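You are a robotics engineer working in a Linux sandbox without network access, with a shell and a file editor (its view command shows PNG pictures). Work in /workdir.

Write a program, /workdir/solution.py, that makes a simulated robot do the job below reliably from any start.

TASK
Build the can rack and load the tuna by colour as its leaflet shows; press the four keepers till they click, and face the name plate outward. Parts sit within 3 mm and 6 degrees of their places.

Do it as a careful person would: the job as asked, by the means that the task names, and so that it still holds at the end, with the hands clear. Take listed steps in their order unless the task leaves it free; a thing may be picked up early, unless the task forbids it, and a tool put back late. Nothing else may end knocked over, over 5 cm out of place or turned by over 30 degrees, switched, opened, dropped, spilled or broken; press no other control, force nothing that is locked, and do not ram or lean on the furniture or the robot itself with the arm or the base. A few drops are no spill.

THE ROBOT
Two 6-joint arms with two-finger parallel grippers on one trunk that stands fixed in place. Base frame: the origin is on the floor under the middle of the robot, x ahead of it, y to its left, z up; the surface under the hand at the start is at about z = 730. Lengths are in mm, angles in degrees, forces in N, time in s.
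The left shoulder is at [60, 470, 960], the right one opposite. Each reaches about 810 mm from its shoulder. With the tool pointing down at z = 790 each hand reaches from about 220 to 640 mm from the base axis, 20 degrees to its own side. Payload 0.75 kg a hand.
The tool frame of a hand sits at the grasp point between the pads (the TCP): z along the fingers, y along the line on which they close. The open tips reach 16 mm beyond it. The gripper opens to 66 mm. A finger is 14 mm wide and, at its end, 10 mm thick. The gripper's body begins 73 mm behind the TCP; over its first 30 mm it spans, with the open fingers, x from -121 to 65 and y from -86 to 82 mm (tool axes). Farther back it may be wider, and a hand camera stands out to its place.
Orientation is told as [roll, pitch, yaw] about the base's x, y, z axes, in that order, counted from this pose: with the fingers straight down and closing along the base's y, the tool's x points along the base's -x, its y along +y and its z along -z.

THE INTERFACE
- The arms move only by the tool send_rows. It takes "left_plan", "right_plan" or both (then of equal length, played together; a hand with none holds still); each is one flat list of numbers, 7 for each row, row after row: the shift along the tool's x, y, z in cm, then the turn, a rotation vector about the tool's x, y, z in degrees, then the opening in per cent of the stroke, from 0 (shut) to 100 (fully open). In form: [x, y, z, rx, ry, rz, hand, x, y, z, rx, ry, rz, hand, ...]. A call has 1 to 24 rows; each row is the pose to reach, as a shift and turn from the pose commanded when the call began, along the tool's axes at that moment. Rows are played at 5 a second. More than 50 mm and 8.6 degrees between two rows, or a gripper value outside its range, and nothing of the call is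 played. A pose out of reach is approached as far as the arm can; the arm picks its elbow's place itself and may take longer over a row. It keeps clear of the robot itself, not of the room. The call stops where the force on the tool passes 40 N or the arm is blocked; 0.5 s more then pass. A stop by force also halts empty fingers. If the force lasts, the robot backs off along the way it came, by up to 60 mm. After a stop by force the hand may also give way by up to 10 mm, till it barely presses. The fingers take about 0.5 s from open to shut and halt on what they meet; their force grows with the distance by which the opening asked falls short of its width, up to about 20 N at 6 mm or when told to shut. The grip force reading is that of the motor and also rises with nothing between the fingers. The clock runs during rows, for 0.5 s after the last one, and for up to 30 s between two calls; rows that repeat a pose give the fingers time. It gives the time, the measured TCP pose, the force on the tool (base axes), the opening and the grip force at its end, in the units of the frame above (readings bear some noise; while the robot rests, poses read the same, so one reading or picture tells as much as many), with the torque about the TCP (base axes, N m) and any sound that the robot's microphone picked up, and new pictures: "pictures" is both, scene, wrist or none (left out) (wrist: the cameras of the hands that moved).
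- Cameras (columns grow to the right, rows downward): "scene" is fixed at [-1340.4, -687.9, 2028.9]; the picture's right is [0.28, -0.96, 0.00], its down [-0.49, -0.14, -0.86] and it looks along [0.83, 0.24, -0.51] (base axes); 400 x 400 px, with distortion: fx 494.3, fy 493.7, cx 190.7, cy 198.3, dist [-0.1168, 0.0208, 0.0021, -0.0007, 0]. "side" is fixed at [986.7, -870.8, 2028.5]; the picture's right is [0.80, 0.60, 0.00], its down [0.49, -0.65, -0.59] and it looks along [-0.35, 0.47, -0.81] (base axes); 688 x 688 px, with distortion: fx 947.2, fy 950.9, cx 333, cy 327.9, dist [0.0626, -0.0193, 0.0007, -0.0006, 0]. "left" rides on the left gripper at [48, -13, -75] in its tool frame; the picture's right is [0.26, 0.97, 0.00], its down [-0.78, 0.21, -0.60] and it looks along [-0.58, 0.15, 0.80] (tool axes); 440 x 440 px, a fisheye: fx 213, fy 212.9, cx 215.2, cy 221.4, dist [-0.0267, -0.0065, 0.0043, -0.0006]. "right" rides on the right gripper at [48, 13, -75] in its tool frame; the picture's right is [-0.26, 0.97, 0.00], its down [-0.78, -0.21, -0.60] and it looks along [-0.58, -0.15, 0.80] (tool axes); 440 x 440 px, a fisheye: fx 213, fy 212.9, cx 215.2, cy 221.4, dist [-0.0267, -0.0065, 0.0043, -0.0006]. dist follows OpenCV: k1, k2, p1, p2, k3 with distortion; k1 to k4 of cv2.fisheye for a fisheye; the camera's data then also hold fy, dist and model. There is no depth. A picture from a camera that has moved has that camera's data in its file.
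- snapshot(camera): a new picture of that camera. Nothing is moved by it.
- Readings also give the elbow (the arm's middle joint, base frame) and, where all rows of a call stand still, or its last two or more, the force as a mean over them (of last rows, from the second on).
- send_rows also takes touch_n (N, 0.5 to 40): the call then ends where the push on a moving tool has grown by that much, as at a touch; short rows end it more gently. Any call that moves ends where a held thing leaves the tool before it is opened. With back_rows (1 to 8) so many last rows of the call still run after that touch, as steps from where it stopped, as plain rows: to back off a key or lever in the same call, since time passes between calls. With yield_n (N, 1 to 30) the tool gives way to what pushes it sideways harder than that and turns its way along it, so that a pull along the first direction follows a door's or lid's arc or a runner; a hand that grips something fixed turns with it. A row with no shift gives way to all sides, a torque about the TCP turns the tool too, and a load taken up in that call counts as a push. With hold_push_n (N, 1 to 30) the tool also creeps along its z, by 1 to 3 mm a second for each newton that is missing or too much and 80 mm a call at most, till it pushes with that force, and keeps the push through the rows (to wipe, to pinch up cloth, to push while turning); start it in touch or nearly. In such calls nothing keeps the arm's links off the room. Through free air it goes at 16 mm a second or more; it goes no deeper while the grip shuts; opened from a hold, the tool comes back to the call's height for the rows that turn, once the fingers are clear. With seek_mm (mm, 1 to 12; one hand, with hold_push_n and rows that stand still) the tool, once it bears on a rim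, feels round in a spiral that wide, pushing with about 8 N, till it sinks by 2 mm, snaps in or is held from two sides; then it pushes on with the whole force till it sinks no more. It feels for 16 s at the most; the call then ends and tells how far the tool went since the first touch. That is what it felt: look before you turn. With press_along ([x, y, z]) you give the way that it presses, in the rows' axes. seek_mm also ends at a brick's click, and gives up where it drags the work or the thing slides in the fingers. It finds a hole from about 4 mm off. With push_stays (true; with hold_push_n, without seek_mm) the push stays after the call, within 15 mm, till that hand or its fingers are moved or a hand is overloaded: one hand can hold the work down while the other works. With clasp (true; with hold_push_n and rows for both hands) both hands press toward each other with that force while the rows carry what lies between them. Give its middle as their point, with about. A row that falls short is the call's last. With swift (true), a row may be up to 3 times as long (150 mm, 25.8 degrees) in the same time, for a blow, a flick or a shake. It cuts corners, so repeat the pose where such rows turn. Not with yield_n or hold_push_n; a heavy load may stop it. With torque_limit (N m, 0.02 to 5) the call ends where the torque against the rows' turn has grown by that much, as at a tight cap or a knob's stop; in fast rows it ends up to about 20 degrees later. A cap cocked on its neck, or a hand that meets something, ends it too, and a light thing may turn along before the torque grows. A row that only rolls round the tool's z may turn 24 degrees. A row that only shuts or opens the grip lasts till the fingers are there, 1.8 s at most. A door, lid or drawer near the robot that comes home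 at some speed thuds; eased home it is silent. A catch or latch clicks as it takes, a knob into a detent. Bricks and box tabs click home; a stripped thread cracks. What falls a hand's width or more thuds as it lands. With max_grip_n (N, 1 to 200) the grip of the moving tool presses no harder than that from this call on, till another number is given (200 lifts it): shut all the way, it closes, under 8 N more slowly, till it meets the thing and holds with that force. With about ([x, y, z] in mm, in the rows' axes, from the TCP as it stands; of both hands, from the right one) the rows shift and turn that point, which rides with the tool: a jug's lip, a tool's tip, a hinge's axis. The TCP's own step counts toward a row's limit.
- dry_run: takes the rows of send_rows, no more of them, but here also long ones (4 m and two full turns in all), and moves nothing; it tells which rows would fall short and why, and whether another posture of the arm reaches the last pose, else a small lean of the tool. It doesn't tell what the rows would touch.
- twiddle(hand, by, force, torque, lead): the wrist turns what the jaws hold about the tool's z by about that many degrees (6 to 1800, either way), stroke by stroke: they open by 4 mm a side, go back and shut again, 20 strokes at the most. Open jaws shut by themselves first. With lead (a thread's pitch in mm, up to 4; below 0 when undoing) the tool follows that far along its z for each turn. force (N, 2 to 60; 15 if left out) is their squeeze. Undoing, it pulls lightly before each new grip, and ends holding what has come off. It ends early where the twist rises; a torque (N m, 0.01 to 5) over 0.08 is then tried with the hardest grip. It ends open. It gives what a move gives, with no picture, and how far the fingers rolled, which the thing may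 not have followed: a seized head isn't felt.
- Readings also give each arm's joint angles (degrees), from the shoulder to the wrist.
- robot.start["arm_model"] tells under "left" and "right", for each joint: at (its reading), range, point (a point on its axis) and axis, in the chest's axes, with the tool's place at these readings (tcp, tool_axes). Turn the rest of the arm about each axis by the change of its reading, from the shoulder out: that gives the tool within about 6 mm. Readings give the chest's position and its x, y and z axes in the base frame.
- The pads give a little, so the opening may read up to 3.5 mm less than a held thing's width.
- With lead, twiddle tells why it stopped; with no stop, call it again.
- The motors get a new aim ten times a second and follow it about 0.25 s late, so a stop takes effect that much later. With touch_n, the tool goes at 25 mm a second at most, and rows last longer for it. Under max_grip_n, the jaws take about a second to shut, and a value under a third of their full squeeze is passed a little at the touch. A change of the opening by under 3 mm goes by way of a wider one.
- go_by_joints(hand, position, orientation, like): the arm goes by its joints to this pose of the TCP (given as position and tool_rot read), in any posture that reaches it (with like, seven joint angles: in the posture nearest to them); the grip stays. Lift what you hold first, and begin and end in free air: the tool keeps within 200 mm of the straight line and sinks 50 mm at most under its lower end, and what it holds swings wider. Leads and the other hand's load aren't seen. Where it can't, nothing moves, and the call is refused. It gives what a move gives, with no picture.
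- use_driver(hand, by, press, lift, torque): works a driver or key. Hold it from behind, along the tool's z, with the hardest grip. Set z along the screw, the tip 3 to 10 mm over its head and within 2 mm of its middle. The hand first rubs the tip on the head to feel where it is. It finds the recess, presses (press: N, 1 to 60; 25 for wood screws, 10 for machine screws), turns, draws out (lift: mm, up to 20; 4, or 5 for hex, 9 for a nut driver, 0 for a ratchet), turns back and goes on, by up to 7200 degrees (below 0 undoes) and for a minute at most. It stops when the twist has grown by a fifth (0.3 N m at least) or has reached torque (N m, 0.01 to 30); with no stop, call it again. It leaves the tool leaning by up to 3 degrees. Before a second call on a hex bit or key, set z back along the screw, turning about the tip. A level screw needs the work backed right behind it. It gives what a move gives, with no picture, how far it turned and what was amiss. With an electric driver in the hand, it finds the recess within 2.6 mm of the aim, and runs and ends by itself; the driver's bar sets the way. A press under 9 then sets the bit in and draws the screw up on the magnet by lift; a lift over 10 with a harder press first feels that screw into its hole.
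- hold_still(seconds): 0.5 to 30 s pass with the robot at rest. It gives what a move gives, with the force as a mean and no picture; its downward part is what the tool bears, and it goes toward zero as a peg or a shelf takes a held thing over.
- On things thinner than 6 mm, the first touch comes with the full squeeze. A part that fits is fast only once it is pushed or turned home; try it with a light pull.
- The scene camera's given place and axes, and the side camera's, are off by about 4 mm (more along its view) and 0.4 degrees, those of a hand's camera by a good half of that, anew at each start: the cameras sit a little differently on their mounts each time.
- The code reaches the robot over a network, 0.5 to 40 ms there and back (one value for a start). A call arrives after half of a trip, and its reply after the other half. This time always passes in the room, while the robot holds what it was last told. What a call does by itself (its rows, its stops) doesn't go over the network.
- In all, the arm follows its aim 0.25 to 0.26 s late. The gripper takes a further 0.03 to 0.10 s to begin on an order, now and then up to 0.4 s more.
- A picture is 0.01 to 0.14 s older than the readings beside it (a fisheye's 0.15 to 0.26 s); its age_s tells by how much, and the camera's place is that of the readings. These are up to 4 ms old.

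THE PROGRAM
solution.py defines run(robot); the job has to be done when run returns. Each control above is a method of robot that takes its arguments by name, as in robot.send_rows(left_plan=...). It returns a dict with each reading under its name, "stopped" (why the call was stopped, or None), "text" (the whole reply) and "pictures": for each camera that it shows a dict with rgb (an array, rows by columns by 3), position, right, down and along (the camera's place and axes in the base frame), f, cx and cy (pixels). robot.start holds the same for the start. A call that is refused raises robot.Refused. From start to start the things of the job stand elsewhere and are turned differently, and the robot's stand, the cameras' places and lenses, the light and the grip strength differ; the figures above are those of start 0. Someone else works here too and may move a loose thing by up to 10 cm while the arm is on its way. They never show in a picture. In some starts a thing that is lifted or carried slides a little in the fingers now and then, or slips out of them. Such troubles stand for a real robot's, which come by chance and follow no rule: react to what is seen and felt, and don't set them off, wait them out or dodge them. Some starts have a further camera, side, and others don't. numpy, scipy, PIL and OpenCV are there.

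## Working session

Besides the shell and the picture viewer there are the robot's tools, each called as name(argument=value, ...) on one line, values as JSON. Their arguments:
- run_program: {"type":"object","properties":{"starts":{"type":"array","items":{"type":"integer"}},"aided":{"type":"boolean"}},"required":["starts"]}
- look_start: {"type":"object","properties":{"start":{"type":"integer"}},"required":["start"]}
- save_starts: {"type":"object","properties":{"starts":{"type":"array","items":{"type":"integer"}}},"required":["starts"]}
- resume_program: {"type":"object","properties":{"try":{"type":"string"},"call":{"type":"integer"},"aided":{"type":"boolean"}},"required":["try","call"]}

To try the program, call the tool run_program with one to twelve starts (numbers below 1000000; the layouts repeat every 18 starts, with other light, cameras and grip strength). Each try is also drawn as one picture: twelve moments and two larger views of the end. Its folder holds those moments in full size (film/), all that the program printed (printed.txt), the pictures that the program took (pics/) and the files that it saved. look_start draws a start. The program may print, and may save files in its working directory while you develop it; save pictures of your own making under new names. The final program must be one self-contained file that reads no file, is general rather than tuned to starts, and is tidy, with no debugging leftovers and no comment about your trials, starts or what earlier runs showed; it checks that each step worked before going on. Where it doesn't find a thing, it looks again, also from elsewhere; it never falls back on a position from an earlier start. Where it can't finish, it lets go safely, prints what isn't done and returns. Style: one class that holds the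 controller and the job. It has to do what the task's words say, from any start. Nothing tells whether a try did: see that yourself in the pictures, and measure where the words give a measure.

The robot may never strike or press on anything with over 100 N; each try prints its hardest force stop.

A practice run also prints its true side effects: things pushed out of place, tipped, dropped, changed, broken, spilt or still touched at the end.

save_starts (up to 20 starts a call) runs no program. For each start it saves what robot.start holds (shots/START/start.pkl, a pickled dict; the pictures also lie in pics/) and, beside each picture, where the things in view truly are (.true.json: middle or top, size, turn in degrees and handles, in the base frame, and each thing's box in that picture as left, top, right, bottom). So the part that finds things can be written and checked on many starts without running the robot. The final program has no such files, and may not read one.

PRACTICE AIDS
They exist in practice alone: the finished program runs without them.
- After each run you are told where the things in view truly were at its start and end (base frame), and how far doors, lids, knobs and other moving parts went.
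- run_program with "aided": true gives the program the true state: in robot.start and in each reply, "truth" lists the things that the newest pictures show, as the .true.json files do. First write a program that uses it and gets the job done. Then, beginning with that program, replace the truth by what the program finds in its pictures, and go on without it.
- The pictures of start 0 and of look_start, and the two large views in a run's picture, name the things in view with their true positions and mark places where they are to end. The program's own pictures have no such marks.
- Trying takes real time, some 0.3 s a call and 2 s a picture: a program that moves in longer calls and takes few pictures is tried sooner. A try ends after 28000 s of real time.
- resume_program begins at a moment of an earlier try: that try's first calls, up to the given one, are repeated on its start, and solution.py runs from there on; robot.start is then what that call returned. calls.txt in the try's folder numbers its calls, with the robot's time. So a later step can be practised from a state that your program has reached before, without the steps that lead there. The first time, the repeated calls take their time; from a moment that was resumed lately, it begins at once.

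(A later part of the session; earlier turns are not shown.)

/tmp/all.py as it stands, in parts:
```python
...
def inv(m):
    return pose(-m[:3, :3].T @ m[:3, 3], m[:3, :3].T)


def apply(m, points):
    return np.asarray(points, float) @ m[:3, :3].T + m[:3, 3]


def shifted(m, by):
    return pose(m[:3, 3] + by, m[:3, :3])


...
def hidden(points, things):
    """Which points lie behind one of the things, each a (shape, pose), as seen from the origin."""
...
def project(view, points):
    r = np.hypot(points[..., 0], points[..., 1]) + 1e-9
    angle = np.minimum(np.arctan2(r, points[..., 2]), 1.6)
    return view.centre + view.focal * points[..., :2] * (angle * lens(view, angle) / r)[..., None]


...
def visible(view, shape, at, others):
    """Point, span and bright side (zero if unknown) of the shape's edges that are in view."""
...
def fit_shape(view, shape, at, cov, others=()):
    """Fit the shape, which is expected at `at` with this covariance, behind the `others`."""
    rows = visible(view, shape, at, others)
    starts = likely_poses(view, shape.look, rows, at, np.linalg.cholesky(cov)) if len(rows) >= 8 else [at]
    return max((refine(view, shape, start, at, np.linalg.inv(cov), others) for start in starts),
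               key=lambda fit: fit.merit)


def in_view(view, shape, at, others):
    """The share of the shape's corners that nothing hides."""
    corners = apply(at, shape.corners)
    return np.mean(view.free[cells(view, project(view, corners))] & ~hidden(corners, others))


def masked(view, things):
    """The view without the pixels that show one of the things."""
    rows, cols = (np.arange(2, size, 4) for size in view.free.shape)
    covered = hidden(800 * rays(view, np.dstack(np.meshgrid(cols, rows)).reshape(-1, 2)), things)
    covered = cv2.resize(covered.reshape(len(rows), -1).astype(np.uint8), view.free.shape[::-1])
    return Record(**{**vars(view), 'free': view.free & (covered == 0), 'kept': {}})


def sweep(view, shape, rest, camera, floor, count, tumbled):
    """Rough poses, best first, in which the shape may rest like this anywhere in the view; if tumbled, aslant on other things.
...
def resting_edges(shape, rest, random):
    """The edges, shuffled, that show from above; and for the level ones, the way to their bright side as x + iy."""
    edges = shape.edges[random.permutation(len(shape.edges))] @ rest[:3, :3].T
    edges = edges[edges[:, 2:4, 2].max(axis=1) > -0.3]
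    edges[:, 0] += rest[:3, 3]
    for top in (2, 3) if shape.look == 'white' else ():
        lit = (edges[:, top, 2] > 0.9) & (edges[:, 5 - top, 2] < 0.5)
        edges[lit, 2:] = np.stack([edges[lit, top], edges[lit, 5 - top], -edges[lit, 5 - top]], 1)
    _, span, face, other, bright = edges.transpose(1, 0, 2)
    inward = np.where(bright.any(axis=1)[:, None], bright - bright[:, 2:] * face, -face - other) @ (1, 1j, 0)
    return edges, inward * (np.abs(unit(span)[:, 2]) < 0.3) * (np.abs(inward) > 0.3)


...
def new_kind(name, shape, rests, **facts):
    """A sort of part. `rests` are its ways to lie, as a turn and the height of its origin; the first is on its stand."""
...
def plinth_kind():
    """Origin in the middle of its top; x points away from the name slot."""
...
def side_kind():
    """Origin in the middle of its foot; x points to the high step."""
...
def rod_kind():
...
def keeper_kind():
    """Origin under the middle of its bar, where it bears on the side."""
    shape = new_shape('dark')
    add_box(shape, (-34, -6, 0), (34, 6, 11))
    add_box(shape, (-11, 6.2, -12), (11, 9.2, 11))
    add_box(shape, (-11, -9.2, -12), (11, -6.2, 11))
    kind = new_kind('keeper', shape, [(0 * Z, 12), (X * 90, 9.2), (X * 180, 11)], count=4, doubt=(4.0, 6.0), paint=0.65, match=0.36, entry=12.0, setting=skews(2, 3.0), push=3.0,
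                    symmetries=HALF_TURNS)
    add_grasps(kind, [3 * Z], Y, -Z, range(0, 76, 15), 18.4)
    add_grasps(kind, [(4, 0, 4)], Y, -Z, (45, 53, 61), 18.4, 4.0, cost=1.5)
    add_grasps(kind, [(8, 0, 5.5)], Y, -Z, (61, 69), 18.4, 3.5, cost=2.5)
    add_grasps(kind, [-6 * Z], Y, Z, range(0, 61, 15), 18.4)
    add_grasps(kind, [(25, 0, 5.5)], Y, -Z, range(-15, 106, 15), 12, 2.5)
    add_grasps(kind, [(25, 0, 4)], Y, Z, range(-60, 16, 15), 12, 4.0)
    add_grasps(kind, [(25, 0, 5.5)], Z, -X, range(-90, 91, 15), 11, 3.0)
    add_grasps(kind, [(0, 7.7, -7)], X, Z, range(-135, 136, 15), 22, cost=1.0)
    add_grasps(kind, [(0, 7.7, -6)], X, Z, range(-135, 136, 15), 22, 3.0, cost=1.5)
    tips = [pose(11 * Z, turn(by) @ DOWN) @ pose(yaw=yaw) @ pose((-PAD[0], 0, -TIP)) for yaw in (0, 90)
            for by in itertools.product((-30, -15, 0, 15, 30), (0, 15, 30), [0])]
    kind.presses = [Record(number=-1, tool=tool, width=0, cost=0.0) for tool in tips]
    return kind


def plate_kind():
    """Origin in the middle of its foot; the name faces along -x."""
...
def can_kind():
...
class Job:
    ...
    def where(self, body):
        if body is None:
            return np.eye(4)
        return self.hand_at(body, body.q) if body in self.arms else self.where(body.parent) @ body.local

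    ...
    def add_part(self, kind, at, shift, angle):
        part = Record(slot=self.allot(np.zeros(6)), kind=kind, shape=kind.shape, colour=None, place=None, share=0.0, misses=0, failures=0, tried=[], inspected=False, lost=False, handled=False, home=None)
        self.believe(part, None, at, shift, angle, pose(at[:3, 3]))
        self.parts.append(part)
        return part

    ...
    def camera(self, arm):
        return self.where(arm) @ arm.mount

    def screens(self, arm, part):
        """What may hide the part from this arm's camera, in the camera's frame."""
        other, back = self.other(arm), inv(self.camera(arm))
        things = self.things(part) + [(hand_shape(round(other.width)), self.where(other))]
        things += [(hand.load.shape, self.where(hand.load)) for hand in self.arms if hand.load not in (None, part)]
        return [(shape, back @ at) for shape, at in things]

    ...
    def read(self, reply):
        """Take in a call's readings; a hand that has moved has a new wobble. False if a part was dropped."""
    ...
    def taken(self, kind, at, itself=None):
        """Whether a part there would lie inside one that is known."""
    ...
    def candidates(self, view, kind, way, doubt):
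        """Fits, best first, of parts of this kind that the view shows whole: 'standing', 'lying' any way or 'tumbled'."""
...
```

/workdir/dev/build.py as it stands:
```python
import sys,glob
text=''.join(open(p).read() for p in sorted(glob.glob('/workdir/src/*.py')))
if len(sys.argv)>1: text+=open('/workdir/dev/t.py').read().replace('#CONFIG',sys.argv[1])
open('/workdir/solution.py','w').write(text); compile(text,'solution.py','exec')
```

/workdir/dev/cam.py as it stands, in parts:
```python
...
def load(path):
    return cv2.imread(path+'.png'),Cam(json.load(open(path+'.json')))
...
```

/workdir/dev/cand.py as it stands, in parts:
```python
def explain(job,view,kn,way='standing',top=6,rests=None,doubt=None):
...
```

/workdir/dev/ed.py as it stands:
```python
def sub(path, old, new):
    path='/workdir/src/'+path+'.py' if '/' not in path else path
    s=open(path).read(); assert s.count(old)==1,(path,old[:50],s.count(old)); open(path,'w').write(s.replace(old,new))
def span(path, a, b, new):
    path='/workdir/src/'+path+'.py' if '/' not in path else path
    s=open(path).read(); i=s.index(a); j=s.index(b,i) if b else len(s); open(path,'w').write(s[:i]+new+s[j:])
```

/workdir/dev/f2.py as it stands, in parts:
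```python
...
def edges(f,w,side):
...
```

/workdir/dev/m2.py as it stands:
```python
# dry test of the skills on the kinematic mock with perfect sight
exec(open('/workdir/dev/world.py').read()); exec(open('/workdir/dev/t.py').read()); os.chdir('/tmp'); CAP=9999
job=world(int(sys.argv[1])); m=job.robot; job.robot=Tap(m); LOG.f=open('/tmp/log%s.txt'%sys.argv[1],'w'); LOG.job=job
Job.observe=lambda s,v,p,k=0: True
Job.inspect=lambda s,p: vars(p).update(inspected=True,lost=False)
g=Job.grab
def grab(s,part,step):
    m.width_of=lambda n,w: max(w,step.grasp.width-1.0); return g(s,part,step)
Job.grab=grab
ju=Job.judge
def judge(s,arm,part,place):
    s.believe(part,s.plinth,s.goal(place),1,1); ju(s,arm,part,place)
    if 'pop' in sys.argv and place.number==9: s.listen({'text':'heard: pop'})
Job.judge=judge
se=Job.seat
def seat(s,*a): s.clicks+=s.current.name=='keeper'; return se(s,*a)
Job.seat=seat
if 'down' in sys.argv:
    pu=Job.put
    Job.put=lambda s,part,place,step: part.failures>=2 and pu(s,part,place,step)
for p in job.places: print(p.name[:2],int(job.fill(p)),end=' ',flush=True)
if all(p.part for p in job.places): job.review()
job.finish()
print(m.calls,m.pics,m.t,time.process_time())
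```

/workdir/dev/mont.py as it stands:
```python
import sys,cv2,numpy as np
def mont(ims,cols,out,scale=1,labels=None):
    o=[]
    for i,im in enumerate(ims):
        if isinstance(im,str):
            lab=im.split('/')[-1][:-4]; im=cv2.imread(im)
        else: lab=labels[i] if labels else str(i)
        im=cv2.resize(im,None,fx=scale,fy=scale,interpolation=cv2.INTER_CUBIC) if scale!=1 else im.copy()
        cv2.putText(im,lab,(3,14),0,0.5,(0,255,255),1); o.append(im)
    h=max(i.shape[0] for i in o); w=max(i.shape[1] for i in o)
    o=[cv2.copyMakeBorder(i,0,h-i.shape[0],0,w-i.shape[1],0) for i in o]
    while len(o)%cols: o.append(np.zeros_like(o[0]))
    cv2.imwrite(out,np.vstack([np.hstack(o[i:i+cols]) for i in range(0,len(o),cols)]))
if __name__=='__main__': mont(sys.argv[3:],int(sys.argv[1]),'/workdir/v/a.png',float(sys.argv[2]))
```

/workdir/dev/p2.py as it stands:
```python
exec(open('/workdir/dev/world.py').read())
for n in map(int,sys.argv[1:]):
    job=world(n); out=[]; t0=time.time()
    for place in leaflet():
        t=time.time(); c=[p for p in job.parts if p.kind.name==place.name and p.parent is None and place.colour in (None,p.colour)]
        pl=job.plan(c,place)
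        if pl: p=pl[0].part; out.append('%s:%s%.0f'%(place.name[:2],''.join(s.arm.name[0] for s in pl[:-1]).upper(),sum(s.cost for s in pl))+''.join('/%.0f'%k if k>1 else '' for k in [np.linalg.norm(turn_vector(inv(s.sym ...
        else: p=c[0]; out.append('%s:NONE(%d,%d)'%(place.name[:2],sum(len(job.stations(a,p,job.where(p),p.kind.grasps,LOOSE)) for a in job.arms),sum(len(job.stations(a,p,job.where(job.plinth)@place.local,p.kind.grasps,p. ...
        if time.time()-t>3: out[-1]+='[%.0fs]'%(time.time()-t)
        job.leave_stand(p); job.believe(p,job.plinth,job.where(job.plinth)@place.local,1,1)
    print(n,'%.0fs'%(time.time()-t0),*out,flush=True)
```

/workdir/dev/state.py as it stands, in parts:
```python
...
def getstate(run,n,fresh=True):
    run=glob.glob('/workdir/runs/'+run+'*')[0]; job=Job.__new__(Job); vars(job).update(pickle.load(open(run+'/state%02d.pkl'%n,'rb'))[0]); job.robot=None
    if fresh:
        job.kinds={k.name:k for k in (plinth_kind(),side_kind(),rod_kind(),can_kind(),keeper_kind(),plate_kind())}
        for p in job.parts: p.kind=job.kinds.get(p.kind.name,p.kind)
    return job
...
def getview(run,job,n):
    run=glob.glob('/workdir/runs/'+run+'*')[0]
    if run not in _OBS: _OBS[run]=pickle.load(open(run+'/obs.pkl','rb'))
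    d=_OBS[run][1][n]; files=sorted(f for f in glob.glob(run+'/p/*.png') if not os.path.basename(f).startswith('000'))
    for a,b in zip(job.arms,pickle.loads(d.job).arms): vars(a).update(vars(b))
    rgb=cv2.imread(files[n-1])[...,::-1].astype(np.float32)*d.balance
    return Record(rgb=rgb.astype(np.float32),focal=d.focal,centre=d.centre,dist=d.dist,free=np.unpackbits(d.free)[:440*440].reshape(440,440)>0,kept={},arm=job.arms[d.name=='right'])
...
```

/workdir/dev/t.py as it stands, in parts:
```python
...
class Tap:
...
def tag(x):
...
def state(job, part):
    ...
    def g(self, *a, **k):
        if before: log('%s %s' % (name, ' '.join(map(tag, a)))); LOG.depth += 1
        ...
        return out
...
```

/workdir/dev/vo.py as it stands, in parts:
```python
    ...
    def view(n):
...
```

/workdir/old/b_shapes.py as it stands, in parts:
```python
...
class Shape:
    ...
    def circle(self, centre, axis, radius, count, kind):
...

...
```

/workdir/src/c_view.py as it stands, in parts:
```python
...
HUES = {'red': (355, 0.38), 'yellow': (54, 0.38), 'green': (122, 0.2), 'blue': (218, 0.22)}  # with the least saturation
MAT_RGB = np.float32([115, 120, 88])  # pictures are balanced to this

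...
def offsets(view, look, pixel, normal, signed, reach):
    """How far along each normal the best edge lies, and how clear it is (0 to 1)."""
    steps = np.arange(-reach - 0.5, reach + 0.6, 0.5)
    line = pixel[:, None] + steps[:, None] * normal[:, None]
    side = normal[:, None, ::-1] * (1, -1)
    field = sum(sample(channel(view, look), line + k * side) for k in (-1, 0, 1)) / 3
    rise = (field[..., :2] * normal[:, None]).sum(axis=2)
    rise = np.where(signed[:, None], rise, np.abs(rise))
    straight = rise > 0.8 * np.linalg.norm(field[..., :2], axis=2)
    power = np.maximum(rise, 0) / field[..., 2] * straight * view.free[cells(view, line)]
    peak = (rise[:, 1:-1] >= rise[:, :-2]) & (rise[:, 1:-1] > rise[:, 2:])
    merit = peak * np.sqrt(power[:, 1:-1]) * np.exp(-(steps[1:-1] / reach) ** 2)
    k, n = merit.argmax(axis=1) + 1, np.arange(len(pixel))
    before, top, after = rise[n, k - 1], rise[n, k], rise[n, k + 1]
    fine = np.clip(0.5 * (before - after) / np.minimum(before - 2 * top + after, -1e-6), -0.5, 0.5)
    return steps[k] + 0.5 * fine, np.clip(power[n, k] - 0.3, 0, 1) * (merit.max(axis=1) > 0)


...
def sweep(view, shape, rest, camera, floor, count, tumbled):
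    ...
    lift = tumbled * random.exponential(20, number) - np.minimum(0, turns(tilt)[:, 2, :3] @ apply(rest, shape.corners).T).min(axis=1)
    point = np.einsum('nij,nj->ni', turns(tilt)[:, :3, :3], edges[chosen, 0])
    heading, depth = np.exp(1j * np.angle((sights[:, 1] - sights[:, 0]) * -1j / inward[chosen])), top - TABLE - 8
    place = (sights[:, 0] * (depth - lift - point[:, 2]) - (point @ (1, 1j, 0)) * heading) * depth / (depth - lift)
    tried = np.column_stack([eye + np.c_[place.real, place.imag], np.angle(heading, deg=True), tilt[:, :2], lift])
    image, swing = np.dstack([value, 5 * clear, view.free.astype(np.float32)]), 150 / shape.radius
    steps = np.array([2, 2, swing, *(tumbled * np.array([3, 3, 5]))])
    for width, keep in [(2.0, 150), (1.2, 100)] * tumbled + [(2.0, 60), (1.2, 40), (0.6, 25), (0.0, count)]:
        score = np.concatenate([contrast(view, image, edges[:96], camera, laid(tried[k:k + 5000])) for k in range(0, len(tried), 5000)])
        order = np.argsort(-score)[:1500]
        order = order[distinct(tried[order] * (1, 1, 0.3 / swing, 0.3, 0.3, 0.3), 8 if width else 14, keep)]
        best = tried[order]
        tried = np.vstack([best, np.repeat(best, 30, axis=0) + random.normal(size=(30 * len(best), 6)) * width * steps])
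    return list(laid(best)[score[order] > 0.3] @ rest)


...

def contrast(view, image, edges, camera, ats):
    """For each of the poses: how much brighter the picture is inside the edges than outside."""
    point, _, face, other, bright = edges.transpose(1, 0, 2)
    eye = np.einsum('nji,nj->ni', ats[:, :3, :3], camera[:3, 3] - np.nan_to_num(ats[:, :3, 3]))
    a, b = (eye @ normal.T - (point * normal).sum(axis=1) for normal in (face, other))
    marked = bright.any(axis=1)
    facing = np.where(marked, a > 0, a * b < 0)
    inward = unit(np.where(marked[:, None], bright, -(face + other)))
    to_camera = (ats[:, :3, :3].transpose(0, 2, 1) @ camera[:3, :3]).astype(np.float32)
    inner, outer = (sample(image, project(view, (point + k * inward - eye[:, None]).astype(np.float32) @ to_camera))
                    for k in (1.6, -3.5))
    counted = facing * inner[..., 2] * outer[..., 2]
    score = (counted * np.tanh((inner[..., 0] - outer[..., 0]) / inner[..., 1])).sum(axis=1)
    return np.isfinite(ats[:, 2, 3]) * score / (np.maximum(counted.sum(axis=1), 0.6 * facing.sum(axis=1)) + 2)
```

View /workdir/v/a.png

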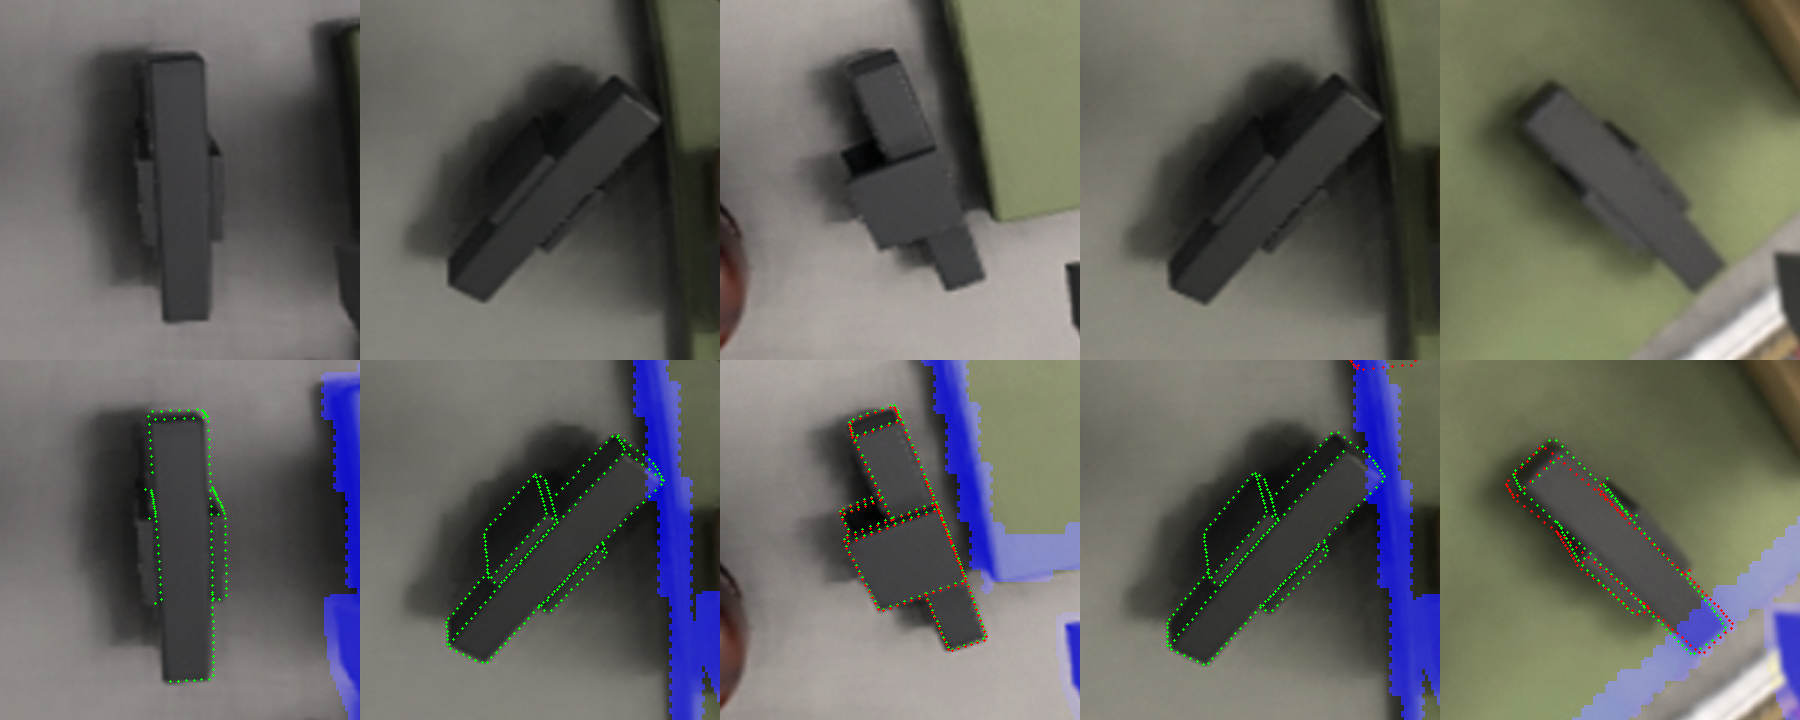

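```bash
cd /workdir
cat > dev/kb2.py <<'E'
# keeper bench on close views and survey views: python dev/kb2.py k n  (env P = patch file)
exec(open('/workdir/dev/state.py').read())
if os.environ.get('P'): exec(open(os.environ['P']).read())
K=keeper_kind(); k,n=int(sys.argv[1]),int(sys.argv[2])
def err(a,b): return min((np.abs(apply(a,K.shape.corners)-apply(b@s,K.shape.corners)).max() for s in K.symmetries))
C=pickle.load(open('/workdir/dev/kcases.pkl','rb')); cases=[]; first={}
for run,place,p,at,truth in C:
    first.setdefault(run,truth)
    if any(np.linalg.norm(t[:3,3]-at[:3,3])<45 for t in truth) and run[-3:]+':%d'%p not in('138:132',): cases.append(('close',run,place,p,first[run],at))
cases=[c for i,c in enumerate(cases) if i%2==0 or c[1][-3:] in('127','130','120','138','133')]
for run,truth in first.items():
    if len(truth)>=4 and run[-3:] not in('112','131','142'): cases+=[('far',run,0,p,truth,None) for p in (3,4,5,6)]
for way,run,place,p,truth,at in cases[k::n]:
    job=getstate(run,place); view=getview(run,job,p); job.parts=[q for q in job.parts if q.kind.name!='keeper' or q.place]
    K=job.kinds['keeper']; fits=job.candidates(view,K,'lying',K.doubt); kept=[]
    for f in fits:
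        if not job.taken(K,f.at): kept.append(f); job.add_part(K,f.at,1,1)
    job.parts=job.parts[:len(job.parts)-len(kept)]; cam=inv(job.camera(view.arm))
    shown=[t for t in truth if in_view(view,K.shape,cam@t,job.screens(view.arm,None))>0.8 and np.linalg.norm((cam@t)[:3,3])<380] if at is None else [min(truth,key=lambda t:np.linalg.norm(t[:3,3]-at[:3,3]))]
    for t in shown:
        e=[(err(f.at,t),f.merit) for f in kept if np.linalg.norm(f.at[:3,3]-t[:3,3])<30]
        print(way,'miss' if not e else 'ok' if e[0][0]<7 else 'off',run[-3:]+':%d'%p,*['e%.0f m%.2f'%x for x in e[:1]])
    for f in kept:
        if all(np.linalg.norm(f.at[:3,3]-t[:3,3])>30 for t in truth) and len(truth)>=4 and run[-3:] not in('112','131','142'): print(way,'phantom',run[-3:]+':%d'%p,'%.2f'%f.merit,(inv(job.where(job.mat))@f.at)[:3,3].round())
E
cat > dev/kb.sh <<'E'
export OMP_NUM_THREADS=1; python /workdir/dev/kb2.py 0 2 > /tmp/k0 & python /workdir/dev/kb2.py 1 2 > /tmp/k1; wait
cat /tmp/k0 /tmp/k1 | sort > /tmp/kb_$1; cut -d' ' -f1,2 /tmp/kb_$1 | uniq -c | tr '\n' ' '; echo; grep -v " ok " /tmp/kb_$1 | cut -d' ' -f1-5 | tr '\n' ';'; echo
E
time bash dev/kb.sh base
```

```text
      6 close miss       2 close off      41 close ok       1 close phantom       7 far miss       7 far off       4 far ok       6 far phantom 
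close miss 127:111;close miss 127:115;close miss 127:69;close miss 127:82;close miss 127:95;close miss 133:113;close off 120:79 e11 m0.78;close off 138:82 e11 m0.82;close phantom 120:79 0.58 [;far miss 126:6;far miss 127:5;far miss 127:5;far miss 127:6;far miss 138:3;far miss 138:5;far miss 138:6;far off 110:5 e8 m0.68;far off 110:6 e8 m0.67;far off 114:4 e10 m0.72;far off 114:5 e13 m0.79;far off 114:5 e23 m0.61;far off 114:6 e9 m0.70;far off 126:3 e23 m0.83;far phantom 108:3 0.84 [-161.;far phantom 108:5 0.60 [;far phantom 116:4 0.58 [-101.;far phantom 120:5 0.79 [;far phantom 120:6 0.64 [;far phantom 137:3 0.79 [-147.;
real	4m15.824s
user	7m58.011s
sys	0m15.763s
```

```bash
cd /workdir && cp src/c_view.py /tmp/c_view0.py && python - <<'E'
exec(open('dev/ed.py').read())
sub('c_view',"    rise = np.where(signed[:, None], rise, np.abs(rise))\n    straight = rise > 0.8 * np.linalg.norm(field[..., :2], axis=2)\n",
"    straight = np.abs(rise) > 0.8 * np.linalg.norm(field[..., :2], axis=2)\n    rise = np.maximum(rise, -rise * np.where(signed[:, None], SHADED.get(look, 0), 1))\n")
sub('c_view',"power = np.maximum(rise, 0) / field","power = rise / field")
sub('c_view',"MAT_RGB = ","SHADED = {'dark': 0.4}  # what an edge counts for where a shadow beside the thing is darker still\nMAT_RGB = ")
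sub('c_view',"def contrast(view, image, edges, camera, ats):","def contrast(view, look, image, edges, camera, ats):")
sub('c_view',"contrast(view, image, edges[:96]","contrast(view, shape.look, image, edges[:96]")
sub('c_view',"    score = (counted * np.tanh((inner[..., 0] - outer[..., 0]) / inner[..., 1])).sum(axis=1)\n","    rise = np.tanh((inner[..., 0] - outer[..., 0]) / inner[..., 1])\n    score = (counted * (np.maximum(rise, -SHADED[look] * rise) if look in SHADED else rise)).sum(axis=1)\n")
E
time bash dev/kb.sh v1
```

```text
      1 close miss       1 close off      47 close ok       1 close phantom       8 far miss       7 far off       3 far ok       6 far phantom 
close miss 127:69;close off 120:79 e11 m0.83;close phantom 120:79 0.57 [;far miss 126:6;far miss 127:4;far miss 127:5;far miss 127:5;far miss 127:6;far miss 138:3;far miss 138:5;far miss 138:6;far off 110:5 e10 m0.61;far off 110:6 e9 m0.66;far off 114:4 e9 m0.72;far off 114:5 e12 m0.80;far off 114:5 e23 m0.60;far off 114:6 e9 m0.70;far off 126:3 e23 m0.83;far phantom 108:3 0.82 [-161.;far phantom 108:5 0.63 [;far phantom 120:5 0.79 [;far phantom 120:6 0.70 [;far phantom 137:3 0.79 [-147.;far phantom 137:4 0.55 [;
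real	3m19.341s
user	6m16.272s
sys	0m12.353s
```

```bash
cd /workdir && cat > dev/kf.py <<'E'
exec(open('/workdir/dev/state.py').read())
K=keeper_kind(); tiles=[]; first={}
for run,place,p,at,truth in pickle.load(open('/workdir/dev/kcases.pkl','rb')): first.setdefault(run,truth)
for a in sys.argv[1:]:
    r,p=a.split(':'); p=int(p); run=[x for x in first if x.endswith(r)][0]
    job=getstate(run,0); view=getview(run,job,p); job.parts=[q for q in job.parts if q.kind.name!='keeper' or q.place]; cam=job.camera(view.arm)
    print(a,[(inv(job.where(job.plinth))@t)[:3,3].round().tolist() for t in first[run]]); out=explain(job,view,'keeper','lying',4); S=2
    img=cv2.resize(np.clip(view.rgb,0,255).astype(np.uint8),None,fx=S,fy=S,interpolation=cv2.INTER_CUBIC)
    for t in first[run]: cv2.circle(img,tuple(((project(view,(inv(cam)@t)[:3,3])+.5)*S).astype(int).tolist()),45,(0,255,0),1)
    for o in out[:4]:
        T=o[1].at
        for q in project(view,apply(T,visible(view,K.shape,T,[])[:,0]))[::2]: cv2.circle(img,tuple(((q+.5)*S).astype(int).tolist()),0,(255,0,0),-1)
    tiles.append(img[60:660,140:740])
cv2.imwrite('/workdir/v/a.png',np.hstack(tiles)[...,::-1])
E
python dev/kf.py 127:5 138:5 138:3
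```

```text
127:5 [[-184.0, -456.0, -21.0], [42.0, -339.0, -8.0], [107.0, -428.0, -23.0], [-85.0, -443.0, -21.0]]
  rest 0 [  48. -331.   -9.] yaw 13 merit 0.74 seen 55 paint 1.00 weakest 0.49  part view 0.71 
  rest 2 [  36. -335.   -9.] yaw 0 merit 0.63 seen 54 paint 0.94 weakest 0.19  part view 0.71 
  rest 1 [-165. -408.  -11.] yaw -179 merit 0.61 seen 88 paint 0.16 weakest 0.34   view 0.58 
  rest 0 [  35. -335.   -8.] yaw -155 merit 0.57 seen 58 paint 0.93 weakest 0.23  part view 0.62 
138:5 [[114.0, -246.0, -9.0], [31.0, -367.0, -9.0], [162.0, -382.0, -22.0], [66.0, -185.0, -9.0], [34.0, -196.0, -11.0]]
  rest 1 [ 117. -245.   -9.] yaw 157 merit 0.86 seen 116 paint 1.00 weakest 0.72   view 0.67 
  rest 0 [ 115. -244.   -8.] yaw 153 merit 0.85 seen 121 paint 0.99 weakest 0.62   view 0.71 
  rest 0 [  65. -188.   -3.] yaw -177 merit 0.80 seen 145 paint 0.95 weakest 0.72   view 0.92 
  rest 0 [ 123. -237.  -19.] yaw -25 merit 0.78 seen 110 paint 1.00 weakest 0.57   view 0.67 
138:3 [[114.0, -246.0, -9.0], [31.0, -367.0, -9.0], [162.0, -382.0, -22.0], [66.0, -185.0, -9.0], [34.0, -196.0, -11.0]]
  rest 2 [ -33. -136.   -9.] yaw 0 merit 0.57 seen 102 paint 0.18 weakest 0.49   view 0.79 
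  rest 2 [ -44. -134.  -12.] yaw 0 merit 0.57 seen 99 paint 0.25 weakest 0.53 taken  view 0.67 
  rest 0 [  59. -195.   -8.] yaw 4 merit 0.52 seen 75 paint 0.22 weakest 0.19  part view 0.75 
  rest 2 [ -37. -134.  -12.] yaw 0 merit 0.50 seen 91 paint 0.32 weakest 0.22 taken part view 0.67 
```

View /workdir/v/a.png

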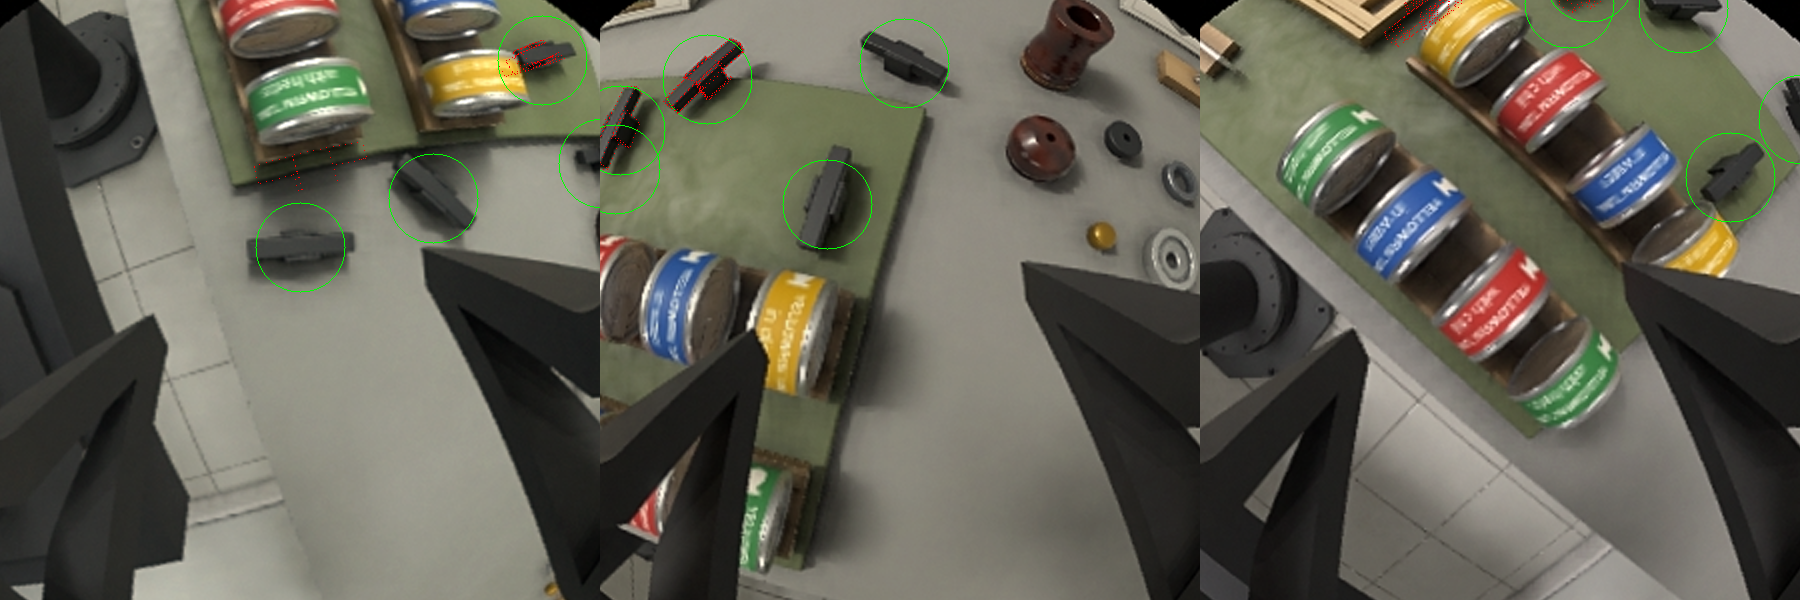

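```bash
cd /workdir && cat > dev/u5.py <<'E'
exec(open('/workdir/dev/state.py').read())
K=keeper_kind(); first={}
for run,place,p,at,truth in pickle.load(open('/workdir/dev/kcases.pkl','rb')): first.setdefault(run,truth)
_c=contrast; LOGS=[]
def contrast(view,look,image,edges,camera,ats):
    s=_c(view,look,image,edges,camera,ats); LOGS.append((ats,s)); return s
for a in sys.argv[1:]:
    r,p=a.split(':'); p=int(p); run=[x for x in first if x.endswith(r)][0]
    job=getstate(run,0); view=getview(run,job,p); job.parts=[q for q in job.parts if q.kind.name!='keeper' or q.place]; cam=job.camera(view.arm)
    view=masked(view,[(job.mat.kind.rim,inv(cam)@job.where(job.mat))]); unknown=masked(view,[(q.shape,inv(cam)@job.where(q)) for q in job.parts if q.kind.grasps])
    LOGS.clear(); out=sweep(unknown,K.shape,K.rests[0],cam,job.floor,16,False); P=inv(job.where(job.plinth))
    for ats,s in LOGS:
        print(len(s),'top',np.sort(s)[::-1][[0,10,100]].round(2),[ '%d %.2f'%((m:=np.linalg.norm(ats[:,:2,3]-t[:2,3],axis=1)<10).sum(),s[m].max(initial=0)) for t in first[run]])
    print([(P@o)[:2,3].round().astype(int).tolist() for o in out])
E
python dev/u5.py 127:5 138:5 127:69
```

```text
5000 top [0.82 0.67 0.59] ['158 0.53', '21 0.65', '0 0.00', '115 0.67']
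1860 top [0.82 0.76 0.64] ['42 0.54', '92 0.78', '0 0.00', '137 0.67']
1240 top [0.82 0.78 0.67] ['24 0.61', '123 0.77', '0 0.00', '73 0.68']
775 top [0.82 0.81 0.7 ] ['0 0.00', '125 0.81', '0 0.00', '63 0.68']
[[29, -338], [49, -331], [-98, -447], [-155, -407], [-170, -406], [-75, -459], [-88, -461], [-59, -407], [36, -337], [-83, -445], [-101, -441], [75, -423], [-110, -428]]
5000 top [0.86 0.72 0.59] ['41 0.74', '60 0.63', '43 0.70', '22 0.69', '16 0.61']
1860 top [0.86 0.83 0.71] ['152 0.86', '88 0.69', '85 0.70', '97 0.73', '21 0.66']
1240 top [0.89 0.86 0.75] ['180 0.88', '43 0.70', '66 0.71', '107 0.79', '24 0.67']
775 top [0.9  0.88 0.81] ['180 0.89', '31 0.71', '62 0.71', '76 0.80', '12 0.68']
[[125, -237], [99, -237], [115, -246], [67, -186], [113, -251], [62, -197], [65, -195], [94, -253], [77, -199], [159, -384], [-30, -409], [31, -366], [19, -380], [45, -198], [44, -201], [158, -381]]
5000 top [0.74 0.7  0.6 ] ['183 0.60', '0 0.00', '0 0.00', '48 0.65']
1860 top [0.76 0.74 0.66] ['94 0.60', '0 0.00', '0 0.00', '83 0.67']
1240 top [0.77 0.74 0.69] ['35 0.62', '0 0.00', '0 0.00', '62 0.67']
775 top [0.77 0.76 0.71] ['1 0.59', '0 0.00', '0 0.00', '31 0.67']
[[-102, -443], [-111, -431], [-174, -412], [-208, -356], [-185, -411], [-188, -411], [-99, -452], [-189, -467], [-108, -438], [-208, -371], [-101, -421], [-88, -462], [-208, -467], [-192, -469], [-85, -444], [-195, -338]]
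```

```bash
cd /workdir && cat src/b_shapes.py
```

```text
# ---------------------------------------------------------------- shapes

def new_shape(look):
    """Convex solids, which hide and collide, and the edges that a camera can find on them.

    `look` names the picture channel in which the thing is brighter than its surroundings.
    An edge is a row of point, span, the normals of its two faces and the way to its bright side, if known.
    """
    return Record(look=look, planes=np.zeros((0, 10, 4)), corners=np.zeros((0, 3)),
                  edges=np.zeros((0, 5, 3)), tubes=[], middle=None, radius=0.0)


def add_solid(shape, corners):
    planes = np.unique(ConvexHull(corners).equations.round(4), axis=0)
    shape.planes = np.concatenate([shape.planes, [np.resize(planes, (10, 4))]])
    shape.corners = np.concatenate([shape.corners, corners])
    shape.middle = (shape.corners.min(axis=0) + shape.corners.max(axis=0)) / 2
    shape.radius = np.linalg.norm(shape.corners - shape.middle, axis=1).max()
    return shape


def add_block(shape, low, high):
    return add_solid(shape, list(itertools.product(*zip(low, high))))


def add_drum(shape, y0, y1, radius):
    ring = [(np.cos(a), np.sin(a)) for a in np.radians(np.arange(0, 360, 45))]
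    add_solid(shape, [(1.04 * radius * x, y, 1.04 * radius * z) for x, z in ring for y in (y0, y1)])


def add_line(shape, a, b, face, other, bright=(0, 0, 0), pitch=2.0):
    a, b = np.array(a, float), np.array(b, float)
    n = max(1, round(np.linalg.norm(b - a) / pitch))
    rows = [[a + (b - a) * (i + 0.5) / n, (b - a) / n, face, other, bright] for i in range(n)]
    shape.edges = np.concatenate([shape.edges, rows])


def add_box(shape, low, high):
    add_block(shape, low, high)
    ends = np.array([low, high], float)
    for k, u, v in itertools.product(range(3), (0, 1), (0, 1)):
        i, j = (k + 1) % 3, (k + 2) % 3
        a = ends[0].copy()
        a[i], a[j] = ends[u, i], ends[v, j]
        b = a.copy()
        b[k] = high[k]
        add_line(shape, a, b, np.eye(3)[i] * (2 * u - 1), np.eye(3)[j] * (2 * v - 1))


def add_outline(shape, x0, x1, y0, y1, sign, pitch=3.0):
    """The rim of a bright level face at z = 0 (sign 1), or of a dark recess in it (sign -1)."""
    for a, b, out in (((x0, y0), (x0, y1), -X), ((x1, y0), (x1, y1), X),
                      ((x0, y0), (x1, y0), -Y), ((x0, y1), (x1, y1), Y)):
        add_line(shape, (*a, 0), (*b, 0), Z, sign * out, -sign * out, pitch)


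def add_circle(shape, centre, axis, radius, count, kind):
    u = unit(np.cross(axis, X))
    for angle in np.arange(count) * 2 * np.pi / count:
        out = u * np.cos(angle) + np.cross(axis, u) * np.sin(angle)
        faces = {'rim': (axis, out, 0 * X), 'hole': (axis, axis, out), 'band': (out, out, -axis)}[kind]
        row = [centre + radius * out, np.cross(axis, out) * 2 * np.pi * radius / count, *faces]
        shape.edges = np.concatenate([shape.edges, [row]])


def add_tube(shape, y0, y1, radius, count):
    """A cylinder's flank along y, which shows as two outlines."""
    shape.tubes += [(y0 + (y1 - y0) * (i + 0.5) / count, (y1 - y0) / count, radius) for i in range(count)]


def edges_from(shape, eye):
    """The shape's edges, with the outlines of its tubes for an eye at this place."""
    rows, away = [shape.edges], np.hypot(eye[0], eye[2])
    to_eye = eye * (1, 0, 1) / away
    across = np.array([to_eye[2], 0, -to_eye[0]])
    for y, span, radius in shape.tubes:
        c = min(radius / away, 1)
        for side in (-1, 1):
            out = c * to_eye + side * np.sqrt(1 - c * c) * across
            rows.append([[y * Y + radius * out, span * Y, to_eye, -to_eye, -out]])
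    return np.concatenate(rows)


def hidden(points, things):
    """Which points lie behind one of the things, each a (shape, pose), as seen from the origin."""
    out, length = np.zeros(len(points), bool), np.linalg.norm(points, axis=1)
    for shape, at in things:
        middle = apply(at, shape.middle)
        along = np.clip(points @ middle / length, 0, length)
        near = middle @ middle - 2 * along * (points @ middle) / length + along ** 2 < shape.radius ** 2
        if near.any():
            normals = shape.planes[..., :3] @ at[:3, :3].T
            height = (shape.planes[..., 3] - normals @ at[:3, 3] + 0.25)[..., None]
            slope = normals @ points[near].T
            t = -height / np.where(np.abs(slope) < 1e-9, 1e-9, slope)
            enter, leave = np.where(slope < 0, t, 0).max(axis=1), np.where(slope < 0, 1, t).min(axis=1)
            out[near] |= ((enter < leave) & (enter < 1 - 0.5 / length[near])).any(axis=0)
    return out


def room(balls, things, enough=30.0):
    """The least gap between the balls (rows of x, y, z, radius) and the things, up to `enough`."""
    for shape, at in things:
        local = (balls[:, :3] - at[:3, 3]) @ at[:3, :3]
        near = ((local - shape.middle) ** 2).sum(axis=1) < (shape.radius + enough + balls[:, 3]) ** 2
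        if near.any():
            heights = shape.planes[..., :3] @ local[near].T + shape.planes[..., 3:]
            enough = min(enough, (heights.max(axis=1) - balls[near, 3]).min())
    return enough


def moved(at, balls):
    return np.column_stack([apply(at, balls[:, :3]), balls[:, 3]])


def apart(balls, others):
    """The least gap between two sets of balls."""
    return (cdist(balls[:, :3], others[:, :3]) - balls[:, 3:] - others[:, 3]).min()
```

```bash
cd /workdir && python - <<'E'
exec(open('dev/ed.py').read())
sub('b_shapes',"def add_outline(","""def drop_seams(shape):
    \"\"\"Take out the edges along which two of the solids meet.\"\"\"
    point, _, face, other, _ = shape.edges.transpose(1, 0, 2)
    beside = np.array([point + face - other / 2, point + other - face / 2])
    inside = (beside @ shape.planes[:, None, :, :3].transpose(0, 1, 3, 2) + shape.planes[:, None, None, :, 3] < 0).all(axis=-1)
    shape.edges = shape.edges[~inside.any(axis=(0, 1))]


def add_outline(""")
sub('f_parts',"    kind = new_kind('keeper'","    drop_seams(shape)\n    kind = new_kind('keeper'")
sub('c_view',"""    edges = edges[edges[:, 2:4, 2].max(axis=1) > -0.3]
    edges[:, 0] += rest[:3, 3]
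""","""    edges[:, 0] += rest[:3, 3]
    eyes = 300 * np.array([Z + 0.5 * aside for aside in (X, Y, -X, -Y)])
    covered = np.all([hidden(edges[:, :4].sum(axis=1) - edges[:, 1] - eye, [(shape, shifted(rest, -eye))]) for eye in eyes], axis=0)
    edges = edges[~covered & (edges[:, 2:4, 2].max(axis=1) > -0.3)]
""")
E
python - <<'E'
exec(open('/workdir/dev/tools.py').read())
for K in (plinth_kind(),side_kind(),rod_kind(),can_kind(),keeper_kind(),plate_kind()):
    print(K.name,len(K.shape.edges),len(K.grasps),[(len(resting_edges(K.shape,r,np.random.default_rng(0))[0]),int(((K.shape.edges@r[:3,:3].T)[:,2:4,2].max(1)>-.3).sum())) for r in K.rests])
E
python dev/u5.py 127:5 138:5 127:69
```

```text
plinth 608 0 [(608, 608)]
side 676 144 [(676, 676), (673, 676), (673, 676)]
rod 240 24 [(218, 240), (218, 240)]
can 128 17 [(78, 78), (78, 78), (128, 128)]
keeper 290 102 [(268, 290), (284, 290), (290, 290)]
plate 458 140 [(458, 458), (458, 458), (320, 320)]
5000 top [0.74 0.71 0.62] ['167 0.71', '17 0.74', '0 0.00', '134 0.68']
1860 top [0.79 0.74 0.68] ['143 0.71', '107 0.79', '1 0.38', '144 0.70']
1240 top [0.84 0.79 0.73] ['93 0.71', '136 0.84', '0 0.00', '87 0.70']
775 top [0.85 0.83 0.76] ['93 0.72', '98 0.85', '0 0.00', '11 0.70']
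[[35, -337], [92, -423], [47, -331], [33, -337], [-90, -460], [50, -331], [-158, -408], [-183, -458], [79, -421], [-164, -407], [-183, -461], [-95, -447], [21, -343], [-168, -406], [-60, -331], [-178, -406]]
5000 top [0.87 0.76 0.6 ] ['51 0.78', '73 0.76', '59 0.79', '24 0.73', '12 0.52']
1860 top [0.89 0.83 0.72] ['101 0.85', '135 0.76', '133 0.84', '109 0.82', '0 0.00']
1240 top [0.9  0.86 0.78] ['151 0.89', '117 0.76', '114 0.85', '108 0.85', '0 0.00']
775 top [0.9  0.89 0.84] ['125 0.89', '102 0.77', '92 0.86', '31 0.86', '0 0.00']
[[123, -238], [115, -247], [160, -381], [67, -187], [113, -252], [34, -368], [33, -368], [64, -199], [-72, -409], [79, -192], [82, -192], [-47, -409], [-56, -409], [79, -197]]
5000 top [0.75 0.69 0.61] ['218 0.72', '0 0.00', '0 0.00', '50 0.66']
1860 top [0.78 0.72 0.65] ['127 0.72', '0 0.00', '0 0.00', '125 0.74']
1240 top [0.78 0.74 0.68] ['117 0.72', '0 0.00', '0 0.00', '89 0.77']
775 top [0.79 0.77 0.71] ['93 0.72', '0 0.00', '0 0.00', '61 0.78']
[[-102, -445], [-92, -445], [-186, -459], [-189, -470], [-185, -412], [-185, -411], [-164, -413], [-114, -430], [-92, -426], [-192, -398], [-85, -459], [-108, -436], [-90, -454], [-193, -384]]
```

```bash
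cd /workdir && time bash dev/kb.sh v2; grep phantom /tmp/kb_v2
```

```text
      1 close off      48 close ok       1 close phantom       6 far miss       4 far off       8 far ok      12 far phantom 
close off 138:82 e11 m0.78;close phantom 120:79 0.58 [;far miss 126:6;far miss 127:5;far miss 127:5;far miss 138:3;far miss 138:5;far miss 138:6;far off 114:4 e10 m0.79;far off 114:5 e11 m0.85;far off 114:5 e23 m0.72;far off 114:6 e8 m0.81;far phantom 108:3 0.88 [-161.;far phantom 108:5 0.78 [;far phantom 108:6 0.76 [;far phantom 116:6 0.67 [;far phantom 120:3 0.65 [;far phantom 120:5 0.57 [;far phantom 120:5 0.87 [;far phantom 120:6 0.68 [;far phantom 137:3 0.87 [-147.;far phantom 137:4 0.58 [-136.;far phantom 137:4 0.59 [-146.;far phantom 138:5 0.69 [;
close phantom 120:79 0.58 [ 115. -185.    9.]
far phantom 108:3 0.88 [-161.  -93.   12.]
far phantom 108:5 0.78 [ 194. -328.   -0.]
far phantom 108:6 0.76 [ 171. -320.   12.]
far phantom 116:6 0.67 [ 230. -222.   -1.]
far phantom 120:3 0.65 [ 114. -184.   12.]
far phantom 120:5 0.57 [  15. -409.   11.]
far phantom 120:5 0.87 [ 115. -184.   12.]
far phantom 120:6 0.68 [ 114. -186.   12.]
far phantom 137:3 0.87 [-147. -477.    1.]
far phantom 137:4 0.58 [-136. -414.   -1.]
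far phantom 137:4 0.59 [-146. -477.    1.]
far phantom 138:5 0.69 [  22. -408.   -1.]
real	3m27.770s
user	6m30.648s
sys	0m12.456s
```

```bash
cd /workdir && cat > dev/u6.py <<'E'
# refit the stored keeper observations with the present code
exec(open('/workdir/dev/state.py').read())
K=keeper_kind(); rows=[]
for run in sorted(glob.glob('/workdir/runs/015_start*'))[int(sys.argv[1])::2]:
    if not os.path.exists(run+'/state06.pkl'): continue
    job=getstate(os.path.basename(run),6); O=pickle.load(open(run+'/obs.pkl','rb'))[0]; done=set()
    for o in O:
        if not o.tag.startswith('keeper') or o.fit.seen<60 or (o.pic,o.tag) in done or o.pic<30: continue
        done.add((o.pic,o.tag)); view=getview(os.path.basename(run),job,o.pic)
        f=fit_shape(view,K.shape,o.at,o.cov,o.others); d=np.abs(apply(f.at,K.shape.corners)-apply(o.fit.at,K.shape.corners)).max()
        rows.append((o.fit.merit,f.merit,d,np.linalg.norm(o.at[:3,3])))
        if (d>1.5 and o.fit.merit>.36 and rows[-1][3]<150) or (o.fit.merit<.36<f.merit and rows[-1][3]<150): print(run[-3:],o.pic,o.tag,np.round(rows[-1],2))
R=np.array(rows); g=(R[:,0]>.36)&(R[:,3]<150); print(g.sum(),R[g].mean(0).round(2),np.percentile(R[g,2],[50,90,99]).round(2),np.percentile(R[g,:2],[5,20],axis=0).round(2).tolist())
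E
export OMP_NUM_THREADS=1; python dev/u6.py 0 > /tmp/a0 & python dev/u6.py 1 > /tmp/a1; wait; cat /tmp/a0 /tmp/a1
```

```text
126 92 keeper25 [  0.67   0.72   1.97 104.79]
131 66 keeper16 [  0.31   0.47   1.58 140.74]
137 72 keeper26 [  0.32   0.49   0.85 135.91]
177 [  0.72   0.76   0.12 109.93] [0.04 0.22 1.19] [[0.57, 0.6], [0.65, 0.68]]
130 112 keeper29 [  0.31   0.63   1.01 110.72]
138 108 keeper27 [  0.47   0.52   1.98 120.15]
138 109 keeper27 [ 0.4   0.62  2.   95.46]
138 145 keeper32 [  0.68   0.62   2.06 132.95]
245 [  0.72   0.76   0.14 110.33] [0.06 0.34 1.71] [[0.5, 0.56], [0.64, 0.67]]
```

```bash
cd /workdir && export OMP_NUM_THREADS=1; (timeout 560 python dev/p2.py 3 0 10 > /tmp/a0 2>&1 & timeout 560 python dev/p2.py 4 1 12 > /tmp/a1 2>&1; wait); cat /tmp/a0 /tmp/a1
```

```text
3 128s si:L4 si:LR11 ro:L7[24s] ro:L8[18s] ro:L17[13s] ro:L13[7s] ke:R5[15s] ke:L8/8[13s] ke:R5[5s] ke:RL12 pl:LRL27[4s] ca:R5 ca:R7 ca:R7[3s] ca:R9[3s] ca:R20/6[6s] ca:R7 ca:RL17/4[4s] ca:RL11
0 131s si:LR17[3s] si:L41/10 ro:LR10[23s] ro:LR10[19s] ro:LR10[15s] ro:L10[9s] ke:RL32/2[25s] ke:R5[10s] ke:R11[8s] ke:R5[4s] pl:R7 ca:R6 ca:R8 ca:R7 ca:R7 ca:R5 ca:R7 ca:R6 ca:R6
10 134s si:LR12[3s] si:L5 ro:L7[31s] ro:L7[26s] ro:L8[15s] ro:L7[7s] ke:L5[15s] ke:R5[10s] ke:RL10[7s] ke:R5[4s] pl:L7 ca:RL8 ca:RL10 ca:R8 ca:R7 ca:R6 ca:RL10 ca:R7 ca:R6
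4 109s si:LR18[6s] si:L28/8 ro:LR10[21s] ro:L9[16s] ro:L10[13s] ro:L9[8s] ke:RL11[13s] ke:R8/6[8s] ke:RL11[6s] ke:R5[4s] pl:R7 ca:R6 ca:RL11 ca:R7 ca:R7 ca:R5 ca:R8[3s] ca:R7 ca:R6
1 121s si:LR12 si:L5 ro:L7[26s] ro:L7[22s] ro:L8[15s] ro:L7[8s] ke:L5[12s] ke:R5[8s] ke:RL10[5s] ke:R5 pl:R7 ca:R6 ca:RL10 ca:R7 ca:R7 ca:R5 ca:R8 ca:R6[3s] ca:R6[3s]
12 121s si:LR16[4s] si:L23/6 ro:LR10[25s] ro:L9[26s] ro:L10[18s] ro:L9[8s] ke:RL11[12s] ke:R6[9s] ke:RL11[4s] ke:R8/6 pl:R7 ca:R6 ca:RL11 ca:R7 ca:R7 ca:R5 ca:R8 ca:R6 ca:R6
```

```bash
cd /workdir && export OMP_NUM_THREADS=1; python dev/build.py "CAP=750" && (timeout 570 python dev/m2.py 1 > /tmp/a0 2>&1; tail -5 /tmp/a0; tail -3 /tmp/log.txt | cut -c1-200)
```

```text
si 1 si 1 ro 1 ro 1 ro 1 ro 1 ke 1 ke 1 ke 1 ke 1 pl 1 ca 1 ca 1 ca 1 ca 1 ca 1 ca 1 ca 1 ca 1 The rack is built and loaded.
254 167 542.1999999999994 179.767855053
392 p142  551s   check R can16 -> True share 0.00 held (0.0 0.0 0.0 0.0 0.0 0.0) vs place (0.5 0.6 26.8)(0.2 -0.0 0.2)
393 p142  556s   seat R [2] -> None left (-0.8 -0.7 -0.4)F(0 0 0) push 0
394 p143  556s   check R can16 -> True share 0.00 held (0.0 0.0 0.0 0.0 0.0 0.0) vs place (-0.9 -0.8 -0.4)(-0.2 0.0 -0.2)
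```

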